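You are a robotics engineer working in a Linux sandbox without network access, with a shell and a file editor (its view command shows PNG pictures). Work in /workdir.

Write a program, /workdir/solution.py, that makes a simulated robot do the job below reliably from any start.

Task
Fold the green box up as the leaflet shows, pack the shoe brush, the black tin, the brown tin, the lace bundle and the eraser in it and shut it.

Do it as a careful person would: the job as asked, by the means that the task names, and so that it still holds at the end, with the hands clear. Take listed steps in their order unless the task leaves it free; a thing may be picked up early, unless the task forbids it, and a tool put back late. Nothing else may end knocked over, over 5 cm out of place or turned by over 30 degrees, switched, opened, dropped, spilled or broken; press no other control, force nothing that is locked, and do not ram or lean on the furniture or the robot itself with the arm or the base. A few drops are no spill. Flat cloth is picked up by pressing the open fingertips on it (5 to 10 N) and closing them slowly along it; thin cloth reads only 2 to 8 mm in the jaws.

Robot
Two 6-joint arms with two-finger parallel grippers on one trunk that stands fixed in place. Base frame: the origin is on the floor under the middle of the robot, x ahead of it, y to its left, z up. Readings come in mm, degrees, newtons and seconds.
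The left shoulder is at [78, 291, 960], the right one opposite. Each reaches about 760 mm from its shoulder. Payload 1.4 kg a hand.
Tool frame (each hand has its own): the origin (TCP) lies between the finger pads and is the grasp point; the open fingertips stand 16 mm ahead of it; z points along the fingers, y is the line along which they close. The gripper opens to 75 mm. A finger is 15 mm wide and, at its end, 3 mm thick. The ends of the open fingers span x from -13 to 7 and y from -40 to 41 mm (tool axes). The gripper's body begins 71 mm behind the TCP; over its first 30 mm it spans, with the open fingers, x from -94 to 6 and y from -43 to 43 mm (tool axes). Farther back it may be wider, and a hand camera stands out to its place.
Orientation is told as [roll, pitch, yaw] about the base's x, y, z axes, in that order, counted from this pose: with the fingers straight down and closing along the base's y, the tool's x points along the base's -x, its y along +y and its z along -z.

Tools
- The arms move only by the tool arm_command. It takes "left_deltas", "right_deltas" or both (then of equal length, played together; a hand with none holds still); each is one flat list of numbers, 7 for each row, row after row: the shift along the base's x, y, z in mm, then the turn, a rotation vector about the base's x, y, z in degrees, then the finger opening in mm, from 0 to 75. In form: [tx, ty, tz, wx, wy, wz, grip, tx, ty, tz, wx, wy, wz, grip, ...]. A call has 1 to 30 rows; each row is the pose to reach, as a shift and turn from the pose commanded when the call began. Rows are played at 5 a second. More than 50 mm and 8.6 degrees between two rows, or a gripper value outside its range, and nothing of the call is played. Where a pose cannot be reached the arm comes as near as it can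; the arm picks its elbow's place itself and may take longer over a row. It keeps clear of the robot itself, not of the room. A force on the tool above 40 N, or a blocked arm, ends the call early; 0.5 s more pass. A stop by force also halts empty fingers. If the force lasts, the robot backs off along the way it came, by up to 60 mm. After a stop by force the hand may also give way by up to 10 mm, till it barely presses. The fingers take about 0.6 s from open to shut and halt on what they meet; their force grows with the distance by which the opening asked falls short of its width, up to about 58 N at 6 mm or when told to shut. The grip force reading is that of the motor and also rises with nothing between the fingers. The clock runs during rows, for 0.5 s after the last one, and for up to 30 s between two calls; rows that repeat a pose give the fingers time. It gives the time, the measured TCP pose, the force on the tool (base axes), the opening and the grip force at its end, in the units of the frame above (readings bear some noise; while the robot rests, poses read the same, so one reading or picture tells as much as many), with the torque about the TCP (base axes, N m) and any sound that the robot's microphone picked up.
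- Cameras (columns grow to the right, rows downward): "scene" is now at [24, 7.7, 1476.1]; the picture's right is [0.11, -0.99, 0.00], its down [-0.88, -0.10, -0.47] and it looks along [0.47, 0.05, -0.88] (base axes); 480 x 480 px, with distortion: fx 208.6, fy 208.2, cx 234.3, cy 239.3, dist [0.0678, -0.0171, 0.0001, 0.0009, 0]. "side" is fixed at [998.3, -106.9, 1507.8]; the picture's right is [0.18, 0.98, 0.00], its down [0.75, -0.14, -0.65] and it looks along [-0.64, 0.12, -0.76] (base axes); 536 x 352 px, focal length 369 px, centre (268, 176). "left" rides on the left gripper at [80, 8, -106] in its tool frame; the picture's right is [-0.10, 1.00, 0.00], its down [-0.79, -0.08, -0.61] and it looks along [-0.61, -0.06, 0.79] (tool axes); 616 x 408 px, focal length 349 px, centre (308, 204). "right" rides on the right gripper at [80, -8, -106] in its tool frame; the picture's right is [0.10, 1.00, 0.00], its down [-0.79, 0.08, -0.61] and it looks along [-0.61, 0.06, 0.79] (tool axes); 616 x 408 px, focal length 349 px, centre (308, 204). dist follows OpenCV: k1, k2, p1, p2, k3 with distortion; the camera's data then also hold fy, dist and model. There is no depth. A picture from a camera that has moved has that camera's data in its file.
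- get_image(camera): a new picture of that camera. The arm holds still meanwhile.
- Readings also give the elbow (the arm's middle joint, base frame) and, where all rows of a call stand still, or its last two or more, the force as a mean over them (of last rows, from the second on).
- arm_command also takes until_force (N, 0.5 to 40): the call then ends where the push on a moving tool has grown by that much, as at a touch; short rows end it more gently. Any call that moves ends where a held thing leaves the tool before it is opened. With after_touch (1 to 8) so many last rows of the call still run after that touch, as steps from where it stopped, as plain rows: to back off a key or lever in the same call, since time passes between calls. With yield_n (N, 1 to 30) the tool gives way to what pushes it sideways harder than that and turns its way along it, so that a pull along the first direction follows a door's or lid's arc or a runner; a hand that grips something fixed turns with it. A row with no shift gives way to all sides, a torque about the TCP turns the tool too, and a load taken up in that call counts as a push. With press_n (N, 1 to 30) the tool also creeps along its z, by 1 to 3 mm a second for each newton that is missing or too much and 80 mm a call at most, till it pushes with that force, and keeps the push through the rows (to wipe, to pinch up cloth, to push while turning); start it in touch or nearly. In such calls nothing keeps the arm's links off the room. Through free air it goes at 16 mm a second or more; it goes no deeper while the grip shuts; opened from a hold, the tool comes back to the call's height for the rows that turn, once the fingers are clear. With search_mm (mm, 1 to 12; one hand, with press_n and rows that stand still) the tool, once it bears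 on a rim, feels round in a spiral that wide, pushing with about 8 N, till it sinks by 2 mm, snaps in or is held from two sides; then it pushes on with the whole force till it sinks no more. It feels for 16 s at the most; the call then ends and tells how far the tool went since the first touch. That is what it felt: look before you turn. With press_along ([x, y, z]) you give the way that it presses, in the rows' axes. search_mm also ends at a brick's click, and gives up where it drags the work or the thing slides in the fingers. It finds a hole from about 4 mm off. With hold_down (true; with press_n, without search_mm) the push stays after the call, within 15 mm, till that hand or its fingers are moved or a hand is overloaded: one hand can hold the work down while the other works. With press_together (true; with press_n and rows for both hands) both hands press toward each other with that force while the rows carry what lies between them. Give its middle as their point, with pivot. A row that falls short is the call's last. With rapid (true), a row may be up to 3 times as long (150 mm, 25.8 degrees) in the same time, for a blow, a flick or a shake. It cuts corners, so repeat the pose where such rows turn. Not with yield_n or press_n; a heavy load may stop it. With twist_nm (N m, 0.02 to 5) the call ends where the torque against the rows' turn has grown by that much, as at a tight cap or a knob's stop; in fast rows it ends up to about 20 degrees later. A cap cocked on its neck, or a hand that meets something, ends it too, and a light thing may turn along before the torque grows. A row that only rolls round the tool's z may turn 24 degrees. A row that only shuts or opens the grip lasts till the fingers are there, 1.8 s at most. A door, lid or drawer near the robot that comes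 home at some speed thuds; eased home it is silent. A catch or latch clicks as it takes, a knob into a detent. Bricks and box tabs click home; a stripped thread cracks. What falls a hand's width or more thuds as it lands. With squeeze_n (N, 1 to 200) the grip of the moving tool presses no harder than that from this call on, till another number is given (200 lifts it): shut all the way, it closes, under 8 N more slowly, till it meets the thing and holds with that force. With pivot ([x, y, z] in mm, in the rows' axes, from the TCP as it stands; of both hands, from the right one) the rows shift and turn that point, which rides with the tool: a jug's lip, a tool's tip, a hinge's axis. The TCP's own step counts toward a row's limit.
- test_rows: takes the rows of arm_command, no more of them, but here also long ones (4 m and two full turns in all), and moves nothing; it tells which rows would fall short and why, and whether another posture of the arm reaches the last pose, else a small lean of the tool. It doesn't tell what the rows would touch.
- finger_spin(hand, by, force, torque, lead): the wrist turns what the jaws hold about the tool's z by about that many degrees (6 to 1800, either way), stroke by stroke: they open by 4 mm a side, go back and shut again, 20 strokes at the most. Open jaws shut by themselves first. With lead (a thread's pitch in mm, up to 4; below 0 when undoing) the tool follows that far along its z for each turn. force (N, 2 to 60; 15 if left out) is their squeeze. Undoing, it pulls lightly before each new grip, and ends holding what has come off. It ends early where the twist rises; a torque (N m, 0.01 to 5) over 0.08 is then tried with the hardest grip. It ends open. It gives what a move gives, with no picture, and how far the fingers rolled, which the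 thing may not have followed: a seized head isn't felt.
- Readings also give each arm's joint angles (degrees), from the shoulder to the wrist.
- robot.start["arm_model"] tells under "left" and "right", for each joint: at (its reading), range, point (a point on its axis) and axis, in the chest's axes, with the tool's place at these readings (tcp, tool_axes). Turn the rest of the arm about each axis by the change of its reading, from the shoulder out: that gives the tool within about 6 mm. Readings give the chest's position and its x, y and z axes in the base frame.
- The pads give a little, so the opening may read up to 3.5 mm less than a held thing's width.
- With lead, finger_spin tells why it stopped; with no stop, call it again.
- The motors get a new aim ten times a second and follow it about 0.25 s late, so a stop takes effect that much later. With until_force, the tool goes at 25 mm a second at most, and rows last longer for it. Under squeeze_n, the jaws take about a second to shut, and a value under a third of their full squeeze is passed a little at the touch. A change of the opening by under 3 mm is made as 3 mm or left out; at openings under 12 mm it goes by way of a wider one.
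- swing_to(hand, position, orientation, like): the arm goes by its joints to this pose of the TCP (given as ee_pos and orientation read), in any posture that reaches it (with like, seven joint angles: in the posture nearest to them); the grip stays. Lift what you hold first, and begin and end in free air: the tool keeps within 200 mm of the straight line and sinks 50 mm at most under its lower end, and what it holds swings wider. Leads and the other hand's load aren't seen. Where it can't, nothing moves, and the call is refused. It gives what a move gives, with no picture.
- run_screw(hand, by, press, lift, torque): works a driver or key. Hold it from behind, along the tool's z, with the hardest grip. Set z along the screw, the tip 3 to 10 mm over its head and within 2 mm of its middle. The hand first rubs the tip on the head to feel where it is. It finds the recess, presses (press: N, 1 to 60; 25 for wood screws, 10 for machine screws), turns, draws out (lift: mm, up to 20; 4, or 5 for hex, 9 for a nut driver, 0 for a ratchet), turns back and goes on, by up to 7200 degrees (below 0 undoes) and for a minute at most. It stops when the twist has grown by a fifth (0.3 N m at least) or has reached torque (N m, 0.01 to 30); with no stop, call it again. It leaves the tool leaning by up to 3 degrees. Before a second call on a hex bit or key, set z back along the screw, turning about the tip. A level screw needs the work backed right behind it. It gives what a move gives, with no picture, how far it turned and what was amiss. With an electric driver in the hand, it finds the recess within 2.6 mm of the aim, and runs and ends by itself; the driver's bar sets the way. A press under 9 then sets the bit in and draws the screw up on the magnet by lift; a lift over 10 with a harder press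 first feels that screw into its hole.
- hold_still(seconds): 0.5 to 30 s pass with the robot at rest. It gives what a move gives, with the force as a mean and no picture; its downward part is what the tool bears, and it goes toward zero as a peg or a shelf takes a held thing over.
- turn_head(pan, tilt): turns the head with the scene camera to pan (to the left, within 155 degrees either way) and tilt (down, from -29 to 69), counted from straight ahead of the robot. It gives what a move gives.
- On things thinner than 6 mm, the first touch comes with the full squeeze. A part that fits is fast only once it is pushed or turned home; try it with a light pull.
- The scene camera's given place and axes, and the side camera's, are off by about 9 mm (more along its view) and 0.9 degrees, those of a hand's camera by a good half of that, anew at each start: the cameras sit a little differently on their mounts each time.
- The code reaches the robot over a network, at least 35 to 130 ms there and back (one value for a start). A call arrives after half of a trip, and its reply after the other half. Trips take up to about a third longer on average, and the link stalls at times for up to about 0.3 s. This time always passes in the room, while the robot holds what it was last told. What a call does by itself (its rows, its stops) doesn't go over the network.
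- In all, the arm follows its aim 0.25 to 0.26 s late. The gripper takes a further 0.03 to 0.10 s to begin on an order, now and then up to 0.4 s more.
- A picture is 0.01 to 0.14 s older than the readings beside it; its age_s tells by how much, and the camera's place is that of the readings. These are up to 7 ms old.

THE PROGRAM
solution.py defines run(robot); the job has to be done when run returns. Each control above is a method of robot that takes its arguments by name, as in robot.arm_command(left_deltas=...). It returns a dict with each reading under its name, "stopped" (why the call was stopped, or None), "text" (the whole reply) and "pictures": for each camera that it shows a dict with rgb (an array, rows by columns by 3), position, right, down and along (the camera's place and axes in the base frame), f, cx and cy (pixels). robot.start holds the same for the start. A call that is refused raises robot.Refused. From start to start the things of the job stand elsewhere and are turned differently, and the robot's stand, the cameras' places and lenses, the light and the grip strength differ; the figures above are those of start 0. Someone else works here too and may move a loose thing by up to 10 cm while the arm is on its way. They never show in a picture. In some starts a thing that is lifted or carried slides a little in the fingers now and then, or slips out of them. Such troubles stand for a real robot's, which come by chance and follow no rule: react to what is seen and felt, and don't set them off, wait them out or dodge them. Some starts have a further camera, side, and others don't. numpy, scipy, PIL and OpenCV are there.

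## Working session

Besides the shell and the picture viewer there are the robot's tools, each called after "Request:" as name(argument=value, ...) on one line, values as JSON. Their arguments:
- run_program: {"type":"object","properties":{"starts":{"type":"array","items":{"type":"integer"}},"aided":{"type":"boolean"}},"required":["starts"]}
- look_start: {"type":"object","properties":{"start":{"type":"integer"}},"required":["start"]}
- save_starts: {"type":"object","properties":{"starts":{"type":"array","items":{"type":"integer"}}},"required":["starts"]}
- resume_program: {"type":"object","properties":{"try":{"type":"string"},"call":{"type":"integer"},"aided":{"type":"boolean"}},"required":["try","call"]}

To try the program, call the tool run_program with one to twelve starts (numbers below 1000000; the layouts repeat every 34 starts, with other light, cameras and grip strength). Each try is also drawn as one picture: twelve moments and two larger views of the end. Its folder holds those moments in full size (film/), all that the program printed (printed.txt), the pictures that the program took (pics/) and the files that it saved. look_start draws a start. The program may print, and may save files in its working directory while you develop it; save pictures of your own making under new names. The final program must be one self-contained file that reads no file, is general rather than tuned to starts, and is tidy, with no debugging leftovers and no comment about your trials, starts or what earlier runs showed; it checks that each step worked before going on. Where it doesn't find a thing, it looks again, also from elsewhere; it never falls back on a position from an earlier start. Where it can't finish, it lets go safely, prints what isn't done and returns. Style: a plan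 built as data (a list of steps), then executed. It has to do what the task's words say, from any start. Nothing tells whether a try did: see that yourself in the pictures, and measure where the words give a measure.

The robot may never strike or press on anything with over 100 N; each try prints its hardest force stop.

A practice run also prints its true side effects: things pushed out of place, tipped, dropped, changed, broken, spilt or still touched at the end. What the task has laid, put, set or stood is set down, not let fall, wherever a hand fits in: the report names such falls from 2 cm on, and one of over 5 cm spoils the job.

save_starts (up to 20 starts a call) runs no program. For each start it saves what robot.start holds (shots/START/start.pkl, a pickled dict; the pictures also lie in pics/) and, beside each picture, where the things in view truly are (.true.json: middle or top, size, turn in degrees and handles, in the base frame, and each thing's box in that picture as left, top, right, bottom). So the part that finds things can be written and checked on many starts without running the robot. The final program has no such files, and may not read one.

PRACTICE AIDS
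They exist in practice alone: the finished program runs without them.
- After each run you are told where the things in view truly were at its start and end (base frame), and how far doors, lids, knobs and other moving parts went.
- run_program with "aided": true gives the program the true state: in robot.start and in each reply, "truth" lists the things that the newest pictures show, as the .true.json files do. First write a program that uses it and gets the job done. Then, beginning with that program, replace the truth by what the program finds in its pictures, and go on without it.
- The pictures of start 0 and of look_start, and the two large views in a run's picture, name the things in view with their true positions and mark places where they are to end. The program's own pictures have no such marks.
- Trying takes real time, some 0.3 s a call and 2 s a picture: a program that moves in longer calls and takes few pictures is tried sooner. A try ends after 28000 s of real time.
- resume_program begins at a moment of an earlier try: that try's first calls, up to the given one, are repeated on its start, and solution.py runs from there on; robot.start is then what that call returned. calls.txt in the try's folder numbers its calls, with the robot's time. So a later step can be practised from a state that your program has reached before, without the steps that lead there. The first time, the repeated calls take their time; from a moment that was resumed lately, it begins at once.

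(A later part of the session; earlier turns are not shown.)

```bash
cd /workdir; cat src/d_motion.py src/f_folding.py src/g_strokes.py
```

```text
# ---------------------------------------------------------------- moving

BEAM = (np.array([42, 0, 847.]), np.eye(3), np.array([122, 440, 48.]))   # the robot's own cross beam
TABLETOP = (np.array([400, 0, TABLE - 500]), np.eye(3), np.array([900, 900, 500.]))
FINGERS = 2 * len(FINGER_BALLS)


def gaps(balls, blocks):
    """The distance from each ball to the nearest block."""
    middles, axes, halves = (np.array(part) for part in zip(*blocks))
    local = (balls @ np.concatenate(axes, 1)).reshape(*balls.shape[:-1], -1, 3) - np.einsum("bi,bij->bj", middles, axes)
    return norm(np.maximum(abs(local) - halves, 0)).min(-1) - RADII[:balls.shape[-2]]


def between(balls, others):
    """The distance from each pose of one arm to the nearest of the other arm's poses."""
    b = others.reshape(-1, 3)
    nearest = [(cdist(part.reshape(-1, 3), b) - np.resize(RADII, len(b))).min(-1).reshape(len(part), -1)
               for part in np.array_split(balls, len(balls) // 100 + 1)]
    return (np.concatenate(nearest) - RADII).min(-1)


def way(p, R, grip, force=(0, 0, 0), tip=TIP, moment=(0, 0, 0)):
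    """A waypoint: the tool's point tip is at p and exerts a force and a moment there."""
    lever = R @ tip
    return p - lever, R, grip, np.r_[force, moment + np.cross(lever / 1000, force)]


class Hand(Arm):
    """An arm with what it was last told and what it last read."""

    def __init__(self, name, start):
        super().__init__(name, start)
        self.friction = np.array([.2, .5, .5, .45, .35, .3])   # how far a joint stays behind its command
        self.grip, self.wrench, self.heading = start[name + "_grip_width"], np.zeros(6), np.zeros(6)
        self.note(start)
        self.let_be()

    def note(self, reply):
        R = Rotation.from_euler("xyz", reply[self.name + "_orientation"], degrees=True).as_matrix() * [-1, 1, -1]
        self.read = self.angles(np.array(reply[self.name + "_ee_pos"]), R)
        self.opening = reply[self.name + "_grip_width"]

    def let_be(self):
        """Take the pose that is read as the one commanded."""
        self.command, self.wrench, self.heading = self.read, np.zeros(6), np.zeros(6)
        self.target = self.actual()

    def actual(self):
        """The true angles now."""
        load = self.command - self.read
        load = (load - np.clip(load, -self.friction, self.friction)) / SOFTNESS
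        return self.read + self.misreading(self.read) - FLEX * load

    def at(self, tip=TIP):
        p, R = self.pose(self.actual())
        return p + R @ tip

    def line(self, waypoints, step=30, turn=6.):
        """The rows (angles, opening, wrench) that lead straight through the waypoints."""
        rows, (p0, R0), grip0, wrench0 = [], self.pose(self.target), self.grip, self.wrench
        for p, R, grip, wrench in waypoints:
            w = rotvec(R @ R0.T)
            n = int(max(norm(p - p0) / step, norm(w) / turn, norm((wrench - wrench0)[:3]) / 3.1) + 1)
            t = np.arange(1, n + 1)[:, None] / n
            rows += zip(self.solve(p0 + (p - p0) * t, rot(w * t) @ R0), grip0 + (grip - grip0) * t[:, 0],
                        wrench0 + (wrench - wrench0) * t)
            p0, R0, grip0, wrench0 = p, R, grip, wrench
        if min(self.room(row[0]) for row in rows) < -1:
            raise Trouble(f"the {self.name} hand cannot reach that")
        return rows

    def commands(self, rows):
        """The angles to command for these rows, with the joints' give and friction allowed for."""
        out = []
        for a, self.grip, self.wrench in rows:
            self.heading = np.clip(self.heading + (a - self.target) / .15, -1, 1)
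            self.target = a
            aim = self.aim(a, self.torques(a, self.wrench)) + self.friction * self.heading
            out.append(np.r_[np.clip(aim, self.low + .3, self.high - .3), self.grip])
        return out


class Body:
    """Both arms, and the way to the robot."""

    def __init__(self, robot):
        self.robot, self.reply = robot, robot.start
        self.hands = self.left, self.right = Hand("left", robot.start), Hand("right", robot.start)
        self.furniture = [BEAM]

    def other(self, hand):
        return self.right if hand is self.left else self.left

    def play(self, tracks, **options):
        """Play rows for one hand or both."""
        count = max(map(len, tracks.values()))
        commands = {h: np.array([np.r_[h.command, h.grip]] + h.commands(rows + rows[-1:] * (count - len(rows))))
                    for h, rows in tracks.items()}
        times = [0.]
        poses = [h.chain(c[:, :6])[:2] for h, c in commands.items()]
        sizes = np.max([np.maximum(norm(np.diff(p, axis=0)) / 46, norm(rotvec(R[1:] @ R[:-1].swapaxes(1, 2))) / 8)
                        for p, R in poses], 0)
        for i, size in enumerate(sizes):
            times += list(i + np.linspace(0, 1, int(size) + 2)[1:])
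        commands = {h: np.stack([np.interp(times, range(len(c)), column) for column in c.T], 1) for h, c in commands.items()}
        for first in range(0, len(times) - 1, 30):
            deltas = {}
            for hand, c in commands.items():
                c = c[first:first + 31]
                p, R = hand.chain(c[:, :6])[:2]
                deltas[hand.name + "_deltas"] = np.c_[p - p[0], rotvec(R @ R[0].T), np.clip(c[:, 6], 0, 75)][1:].ravel().tolist()
                hand.command = c[-1, :6]
            self.reply = self.robot.arm_command(**deltas, **options)
            for hand in self.hands:
                hand.note(self.reply)
            short = [line for line in self.reply["text"].split("\n") if "out of reach" in line]
            if self.reply["stopped"] or short:
                for hand in tracks:
                    hand.let_be()
                raise Trouble(f"a move was cut short: {self.reply['stopped'] or short[0]}")

    def move(self, ways, step=30, turn=6., rest=1, **options):
        """Move one hand or both straight through their waypoints."""
        tracks = {hand: hand.line(waypoints, step, turn) for hand, waypoints in ways.items()}
        self.play({hand: rows + rows[-1:] * rest for hand, rows in tracks.items()}, **options)

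    def clearance(self, hand, a, grip, blocks, others=None):
        """How far an arm in these postures stays from the furniture, the table, the blocks and the other arm."""
        balls = hand.balls(a, grip)
        free = gaps(balls, self.furniture + [TABLETOP] + blocks).min(-1)
        return free if others is None else np.minimum(free, between(balls, others) - 10)

    def travel(self, hand, goal, grip, blocks):
        """Go through free air to a posture, by the shortest of many detours that keeps clear of everything."""
        other, start = self.other(hand), hand.target
        others, width = other.balls(other.actual(), other.opening), max(grip, hand.opening)
        weights = np.array([1, 1, 1, .8, .7, .6])

        def raised(a, height):
            p, R = hand.pose(a)
            return hand.solve(p + height * Z, R)

        def through(stops):
            legs = [np.linspace(a, b, int(abs((b - a) * weights).max() / 3) + 2)[1:] for a, b in zip(stops, stops[1:])]
            return np.concatenate(legs)

        random = np.random.default_rng(0)
        ends = self.clearance(hand, np.array([start, goal]), width, blocks, others)
        routes = [[start, goal]] + [[start, raised(start, a), raised(goal, b), goal]
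                                    for a, b in itertools.product((0, 40, 90, 160, 240), repeat=2)]
        detours = (start + goal) / 2 + random.normal(size=(120, 6)) * [35, 25, 25, 20, 20, 20] - [0, 15, 0, 0, 0, 0]
        routes += [[start, raised(start, random.uniform(0, 120)), a, raised(goal, random.uniform(0, 120)), goal] for a in detours]
        routes = [np.array(r) for r in routes if hand.room(np.array(r)[1:]).min() > 0]
        best, best_margin = None, -8
        for route in sorted(routes, key=lambda r: abs(np.diff(r, axis=0) * weights).max(1).sum()):
            path = through(route)
            gone = np.arange(1, len(path) + 1)
            wanted = np.minimum(np.minimum(ends[0] + 3 * gone - 4, ends[1] + 3 * gone[::-1] - 4), 30)
            margin = (self.clearance(hand, path, width, blocks, others) - wanted).min()
            if margin > best_margin:
                best, best_margin = path, margin
            if margin >= 0:
                break
        if best is None:
            raise Trouble(f"no clear way for the {hand.name} hand")
        path = list(best[:-1][1::2]) + [goal, goal]
        self.play({hand: [(a, grip, np.zeros(6)) for a in path]})
# ---------------------------------------------------------------- folding with two hands

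def rim():
    """Points along the edges of one finger whose pad lies at y = 0."""
    edges = [[(6.5, 2.3, 16), (6.5, 6, -2), (6.5, 13, -25), (6.5, 25, -52)], [(6.5, 0, 16), (6.5, 0, -52)],
             [(-6, 2.3, 16), (-64, 6, -42), (-94, 25, -52)], [(-6, 0, 16), (-64, 0, -42), (-94, 0, -52)]]
    return np.concatenate([np.linspace(a, b, int(norm(np.subtract(b, a)) / 1.5)) for e in edges for a, b in zip(e, e[1:])])


RIM = rim()


def fingers(grip):
    return np.r_[RIM + grip / 2 * Y, (RIM + grip / 2 * Y) * [1, -1, 1]]


def lowest(R, points):
    """The middle of those points of the tool that would touch a table first."""
    height = points @ R[2]
    return points[height < height.min() + .3].mean(0)


PRESSES = np.array([leaning(lean, toward, roll) for lean in (0, 15, 28, 40)
                    for toward in range(0, 360, 30 if lean else 360) for roll in range(0, 360, 30)])
PRESS_TIPS = np.array([lowest(R, fingers(0)) for R in PRESSES])


def pressing(box, hold, force=(0, 0, 0), height=0):
    """The waypoint at which shut fingers press on a spot of the box, or hover over it."""
    spot, turn = hold
    return way(box.place(spot) + height * Z, PRESSES[turn], 0, force, PRESS_TIPS[turn])


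def resistance(box, name, angle):
    """The moment with which a crease, at rest as in this box, resists being bent to an angle."""
    _, out, _, outline = PANELS[name]
    rest = max(box.folds[name], 0)
    before = rest / .55 + 9
    yielding = np.interp(max(angle, before), [0, 20, 50, 65, 100, 130], [0, 1.7, 1.8, 1.6, 1.15, .95]) / 1000
    return np.ptp(outline @ np.cross(out, Z)) * yielding * np.clip((angle - rest) / (before - rest), 0, 1)


def crease(box, name):
    """A point on a panel's crease and the axis about which it folds."""
    _, out, distance, _ = PANELS[name]
    return box.on(name, out * distance), box.frames[name][0] @ np.cross(out, Z)


def folding_force(box, name, point, moment):
    """The least force at a point that has this moment about a crease."""
    origin, axis = crease(box, name)
    sweep = np.cross(axis, point - origin)
    return 1000 * moment * sweep / dot(sweep, sweep)


def meeting(box, name, p, R, points, heading):
    """The fingertip comes toward p along a heading: where it first touches the panel, and with which of its points."""
    axes, origin = box.frames[name]
    outline = PANELS[name][3]
    start = p + (points - points[points[:, 2] > 15.9].mean(0)) @ R.T
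    sides = np.array([outline.min(0) - CARD / 2 * Z, outline.max(0) + CARD / 2 * Z])
    crossings = (sides[:, None] - (start - origin) @ axes) / (heading @ axes + 1e-9)
    enter, leave = crossings.min(0).max(1), crossings.max(0).min(1)
    enter[enter > leave] = np.inf
    if enter.min() == np.inf:
        raise Trouble(f"the fingers would miss the {name}")
    first = enter < enter.min() + .4
    return start[first].mean(0) + enter.min() * heading, points[first].mean(0)


class Move:
    """One way to do a stroke: waypoints for a hand in named parts, the box at each, and the panels it may touch."""

    def __init__(self, touches, cost=0., note=""):
        self.touches, self.cost, self.note = touches, cost, note
        self.ways, self.boxes, self.parts, self.tips = [], [], {}, {}

    def add(self, part, box, p, R, grip, force=(0, 0, 0), tip=TIP, moment=(0, 0, 0)):
        self.ways.append(way(p, R, grip, force, tip, moment))
        self.boxes.append(box)
        self.parts.setdefault(part, []).append(self.ways[-1])
        self.tips[part] = tip

    def keys(self):
        """The waypoints that matter for planning: those that lie apart, and those with the greatest forces."""
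        p, R, grip, wrench = (np.array(part) for part in zip(*self.ways))
        marks, kept = np.c_[p, 120 * R[:, :, 0], 120 * R[:, :, 2], 5 * wrench[:, :3]], [0]
        while (far := cdist(marks, marks[kept]).min(1)).max() > 22:
            kept.append(far.argmax())
        kept = sorted({*kept, norm(wrench[:, :3]).argmax()})
        return p[kept], R[kept], grip[kept], wrench[kept], [self.boxes[i] for i in kept]

    def fit(self):
        """How much room the box leaves to the hand."""
        p, R, grip, _, boxes = self.keys
        return min(min(gaps(b, box.blocks() + [TABLETOP])[FINGERS:].min() + 5, gaps(b, box.blocks(self.touches))[:FINGERS].min() + 14)
                   for b, box in zip(hand_balls(p, R, grip), boxes))

    def elsewhere(self, places):
        """The key waypoints if the box stood at each of these places (x, y, yaw)."""
        (p, R, grip, wrench, _), box = self.keys, self.boxes[0]
        turn = rot((places[:, 2:] - box.yaw) * Z)[:, None]
        p = apply(turn, p - box.origin) + (places * [1, 1, 0] + TABLE * Z)[:, None]
        return p, turn @ R, grip, np.concatenate([apply(turn, wrench[:, :3]), apply(turn, wrench[:, 3:])], -1)


class Folder:
    """Chooses which hand works and how the other one holds the box down, and brings both there."""

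    hold = None

    def rate(self, hand, move, places):
        """How much room a move leaves to a hand's arm, in mm, with the box at each place; and the arm's postures."""
        p, R, grip, wrench = move.elsewhere(places)
        a = hand.solve(p, R)
        free = 3 * hand.room(a).min(1) - 999 * (abs(np.diff(a, axis=1)).max((1, 2)) > 100)
        good = free > 3
        if good.any():
            aim = hand.aim(a[good], hand.torques(a[good], wrench[good]))
            free[good] = np.min([3 * hand.room(a[good]), 3 * hand.room(aim), 3 * hand.slack(a[good], aim) + 8,
                                 gaps(hand.balls(a[good], grip), self.furniture).min(-1) - 5,
                                 gaps(hand.balls(aim, grip) - hand.errors[6:9], [BEAM]).min(-1) + 5], (0, 2))
        return np.minimum(free, min(move.fit, 30)) - move.cost, a

    def holds(self, hand, spots, force, boxes):
        """The ways to press with shut fingers on one of these spots of the box, wherever these boxes stand."""
        which, turn = np.divmod(np.arange(len(spots) * len(PRESSES)), len(PRESSES))
        free, swept = np.full(len(which), 30.), np.zeros((len(which), 0, len(RADII), 3))
        for _, group in itertools.groupby(boxes, lambda box: (box.x, box.y, box.yaw)):
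            group = list(group)
            raised = [b for box in group for b in box.blocks() if b[0][2] > TABLE + 4] + [BEAM]
            R, lever = PRESSES[turn], apply(PRESSES, PRESS_TIPS)[turn]
            p = group[0].place(spots)[which] - lever
            a = hand.solve(p, R)
            free = np.minimum(free, 3 * np.minimum(hand.room(a), hand.room(hand.solve(p + 30 * Z, R))))
            which, turn, free, swept, a, lever = (part[free > 8] for part in (which, turn, free, swept, a, lever))
            aim, plain = (hand.aim(a, hand.torques(a, np.c_[np.tile(f, (len(a), 1)), np.cross(lever / 1000, f)]))
                          for f in (force, force * Z))
            balls, aimed = hand.balls(a, 0.), hand.balls(aim, 0.) - hand.errors[6:9]
            free = np.min([free, gaps(balls, self.furniture).min(-1) - 5, gaps(aimed, [BEAM]).min(-1) + 5,
                           3 * hand.room(aim), 3 * hand.slack(a, np.array([aim, plain])).min(0), gaps(balls, raised).min(-1) + 5,
                           gaps(balls, [TABLETOP])[:, FINGERS:].min(-1)], 0)
            swept = np.concatenate([swept, balls[:, None]], 1)
            which, turn, free, swept, a = (part[free > 3] for part in (which, turn, free, swept, a))
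        return free - .01 * abs(a - hand.target).max(1, initial=0), swept, np.array(spots, float)[which], turn

    def choose(self, moves, place, spots=None, press=0):
        """With the box at a place: the best score, its hand and move, and with spots the other hand's hold."""
        places = np.array([place], float)
        rated = [(*self.rate(hand, move, places), hand, move) for move in moves for hand in self.hands]
        best, known = (0, None, None, None), {}
        for (score,), (a,), hand, move in sorted(rated, key=lambda r: -r[0][0])[:12]:
            if score <= best[0] + 1:
                break
            p, _, grip, wrench = move.elsewhere(places)
            boxes, swept, hold = [Box(*place, b.folds) for b in move.keys[4]], hand.balls(a, grip), None
            score = min(score, min(gaps(b, box.blocks())[-10:].min() for b, box in zip(swept, boxes)) - 5 - move.cost)
            if spots is not None:
                other, forces = self.other(hand), wrench[0, :, :3] * [1, 1, 0]
                if other not in known:
                    known[other] = self.holds(other, spots, -press * Z - .7 * forces[norm(forces).argmax()], boxes[::2])
                room, balls, spot, turn = known[other]
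                twist = abs(np.cross((p[0] - boxes[0].place(spot)[:, None]) / 1000, forces)[..., 2] + wrench[0, :, 5]).max(1)
                scores = np.minimum(np.minimum(room, 75 - 100 * twist) - move.cost, score + .001 * room)
                good = scores > best[0]
                if not good.any():
                    continue
                scores[good] = np.minimum(scores[good], between(balls[good, 0], swept) - 20 - move.cost)
                score, hold = scores.max(), (spot[scores.argmax()], turn[scores.argmax()])
            if score > best[0]:
                best = score, hand, move, hold
        return best

    def park(self, hand):
        side = 1 if hand is self.left else -1
        self.travel(hand, np.array([side * 15, -100, 95, 85, 0, 0.]), hand.grip, self.box.blocks())

    def reach(self, hand, waypoint):
        """Go through free air to a waypoint; the other hand makes way where it has to."""
        goal = hand.solve(*waypoint[:2])
        try:
            self.travel(hand, goal, waypoint[2], self.box.blocks())
        except Trouble:
            if self.other(hand).wrench.any():
                raise
            self.park(self.other(hand))
            self.travel(hand, goal, waypoint[2], self.box.blocks())

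    def begin(self, moves, spots=None, press=0):
        """Choose a move, bring its hand to the first waypoint and press the box down with the other hand."""
        score, hand, move, hold = self.choose(moves, (self.box.x, self.box.y, self.box.yaw), spots, press)
        if hand is None:
            raise Trouble("the hands find no room to work")
        print("   plan", round(score, 1), hand.name, move.note, hold)
        self.reach(hand, move.ways[0])
        if hold:
            other = self.other(hand)
            self.travel(other, other.solve(*pressing(self.box, hold, height=30)[:2]), 0, self.box.blocks())
            self.press({other: hold}, press)
            self.hold = other, hold, press
        return hand, move

    def press(self, holds, force):
        self.move({hand: [pressing(self.box, hold, height=5)] for hand, hold in holds.items()}, step=12)
        self.move({hand: [pressing(self.box, hold, -f * Z) for f in (3, force)] for hand, hold in holds.items()}, step=3)

    def lift_off(self, holds):
        self.move({hand: [pressing(self.box, hold, height=h) for h in (0, 30)] for hand, hold in holds.items()}, step=12)

    def work(self, hand, waypoints, step=8, shift=0, rest=1):
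        """Move a hand while the one that holds the box pushes back against it."""
        rows = hand.line([(p + shift, *more) for p, *more in waypoints], step)
        tracks = {hand: rows + rows[-1:] * rest}
        if self.hold:
            other, hold, press = self.hold
            tracks[other] = [(other.target, 0, pressing(self.box, hold, -press * Z - wrench[:3] * [.7, .7, 0])[3])
                             for _, _, wrench in tracks[hand]]
        self.play(tracks)

    def unhold(self):
        (hand, hold, _), self.hold = self.hold, None
        self.lift_off({hand: hold})

    def slide(self, x, y, yaw):
        """Slide the box over the table with a fingertip of each hand."""
        box = self.box
        change = np.array([x - box.x, y - box.y, wrap(yaw - box.yaw)])
        count = int(max(norm(change[:2]) / 10, abs(change[2]) / 3)) + 2
        boxes = [Box(*([box.x, box.y, box.yaw] + change * t), box.folds) for t in np.linspace(0, 1, count)]
        spots = [(u, v, CARD) for u in (-60, 60) for v in (-55, 60)]
        spots += [(u, v, CARD) for u in (-60, 60) for v, name in ((-170, "front"), (200, "back")) if box.folds[name] < 2]
        (room, balls, spot, turn), (room2, balls2, spot2, turn2) = (
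            self.holds(hand, spots, -10 * Z + 4 * unit(change * [1, 1, 0]), [boxes[0], boxes[count // 2], boxes[-1]])
            for hand in self.hands)
        best = 3, None
        for i in np.random.default_rng(0).permutation(len(room))[:60 if len(room2) else 0]:
            apart = np.min([between(balls2[:, k], balls[i, k]) for k in range(3)], 0)
            scores = np.minimum(np.minimum(room2, apart - 15), room[i]) * np.minimum(norm(spot2 - spot[i]) / 230, 1)
            if scores.max() > best[0]:
                best = scores.max(), {self.left: (spot[i], turn[i]), self.right: (spot2[scores.argmax()], turn2[scores.argmax()])}
        holds = best[1]
        if not holds:
            raise Trouble("the hands cannot slide the box there")
        for hand, hold in holds.items():
            self.reach(hand, pressing(box, hold, height=30))
        self.press(holds, 10)
        self.move({hand: [pressing(b, hold, -10 * Z + 4.6 * unit(b.place(hold[0]) - a.place(hold[0])))
                          for a, b in zip(boxes, boxes[1:])] for hand, hold in holds.items()}, step=12, rest=2)
        self.box = boxes[-1]
        self.lift_off(holds)
# ---------------------------------------------------------------- the strokes


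def family(name):
    """A panel, its parent and all that hangs on it."""
    names = [name]
    for other, panel in PANELS.items():
        if panel[0] in names:
            names.append(other)
    return names + [PANELS[name][0]]


def bent(box, name, angle, load=1):
    """The box with a panel pushed to an angle at the far edge; the creases on the way to that edge give a little."""
    give = min(angle - box.folds[name], 15) * load
    more = {"front": {"top": .6, "inner": .5}}.get(name, {})
    return box.folded({name: angle, **{other: box.folds[other] + share * give for other, share in more.items()}})


def lifting(box, name, leaf, spot, flip, slant, stages):
    """A finger's pad pushes the edge of a flat panel and lifts it by friction.

    Each stage bends the crease farther, lets it spring back and so leaves the finger more room under the edge.
    """
    out, spot, grip = PANELS[leaf][1], np.array([*spot, -CARD / 2]), 50
    outward = box.R @ out
    R = rot(-flip * slant * outward) @ attitude(-Z * cos(8) - outward * sin(8), flip * np.cross(Z, outward))
    side = np.sign(dot(R[:, 1], outward))
    pad = (RIM + grip / 2 * Y) * [1, side, 1]
    end = lowest(R, pad) * [1, 0, 1] + side * grip / 2 * Y
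    move = Move(family(name), .4 * slant, (spot[:2], flip, slant))
    move.add("near", box, box.on(leaf, spot) + 9 * outward + 35 * Z, R, grip, tip=end)
    for stage, (top, squeeze) in enumerate(stages):
        edge = box.on(leaf, spot)
        depth = min(edge[2] - TABLE, 12)
        down = -3 * Z * (depth < 12)
        for shift, force in ((9 * outward + 6 * Z, 0 * Z), (7 * outward, down), (0 * Z, down - squeeze * outward)):
            move.add(f"meet {stage}", box, edge - depth * Z + shift, R, grip, force, end)

        def push(part, angle, load):
            now = bent(box, name, angle, load)
            axes, p = now.frames[leaf][0], now.on(leaf, spot)
            tip = end - depth * Z / cos(slant)
            if axes[2, 2] < 0:
                p, tip = meeting(now, leaf, now.on(leaf, spot - depth * out), R, pad, axes[:, 2])
            force = folding_force(now, name, p, load * resistance(box, name, angle))
            force -= squeeze * np.interp(angle, [25, 65], [1, 0]) * unit(p - crease(now, name)[0] - dot(p - crease(now, name)[0], crease(now, name)[1]) * crease(now, name)[1])
            move.add(part, now, p, R, grip, force, tip)

        for angle in spread(box.folds[name], top, top / 12 + 3):
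            push(f"lift {stage}", angle, 1)
        rest = .57 * top - 5 * (top < 100)
        for angle in spread(top, rest - 20 * (top > 100), 15)[1:]:
            push(f"ease {stage}", angle, max((angle - rest) / (top - rest), 0) * .8)
        box = box.folded({name: rest})
        p, R, grip, _ = move.ways[-1]
        move.add(f"ease {stage}", move.boxes[-1], p, R, grip, tip=0 * Z)
        move.add(f"ease {stage}", box, p + 10 * outward, R, grip, tip=0 * Z)
    move.add("away", box, p + 15 * outward + 40 * Z, R, grip, tip=0 * Z)
    return move


def pushing(box, name, spot, R, top):
    """Shut fingers push a panel round its crease, and go back the same way."""
    spot, shut, rest = np.array([*spot, -CARD / 2]), fingers(0), box.folds[name]
    move = Move([name])

    def push(part, angle, load, off=0, up=0):
        now = box.folded({name: angle})
        normal = now.frames[name][0][:, 2]
        p, tip = meeting(now, name, now.on(name, spot), R, shut, normal)
        move.add(part, now, p - off * normal + up * Z, R, 0, folding_force(now, name, p, load * resistance(box, name, angle)), tip)

    push("near", rest, 0, 12, 45)
    push("push", rest, 0, 12)
    for angle in spread(rest, top, 14):
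        push("push", angle, 1)
    for angle in spread(top, .55 * top, 20)[1:]:
        push("ease", angle, 0)
    push("ease", angle, 0, 10)
    push("ease", angle, 0, 10, 45)
    return move
```

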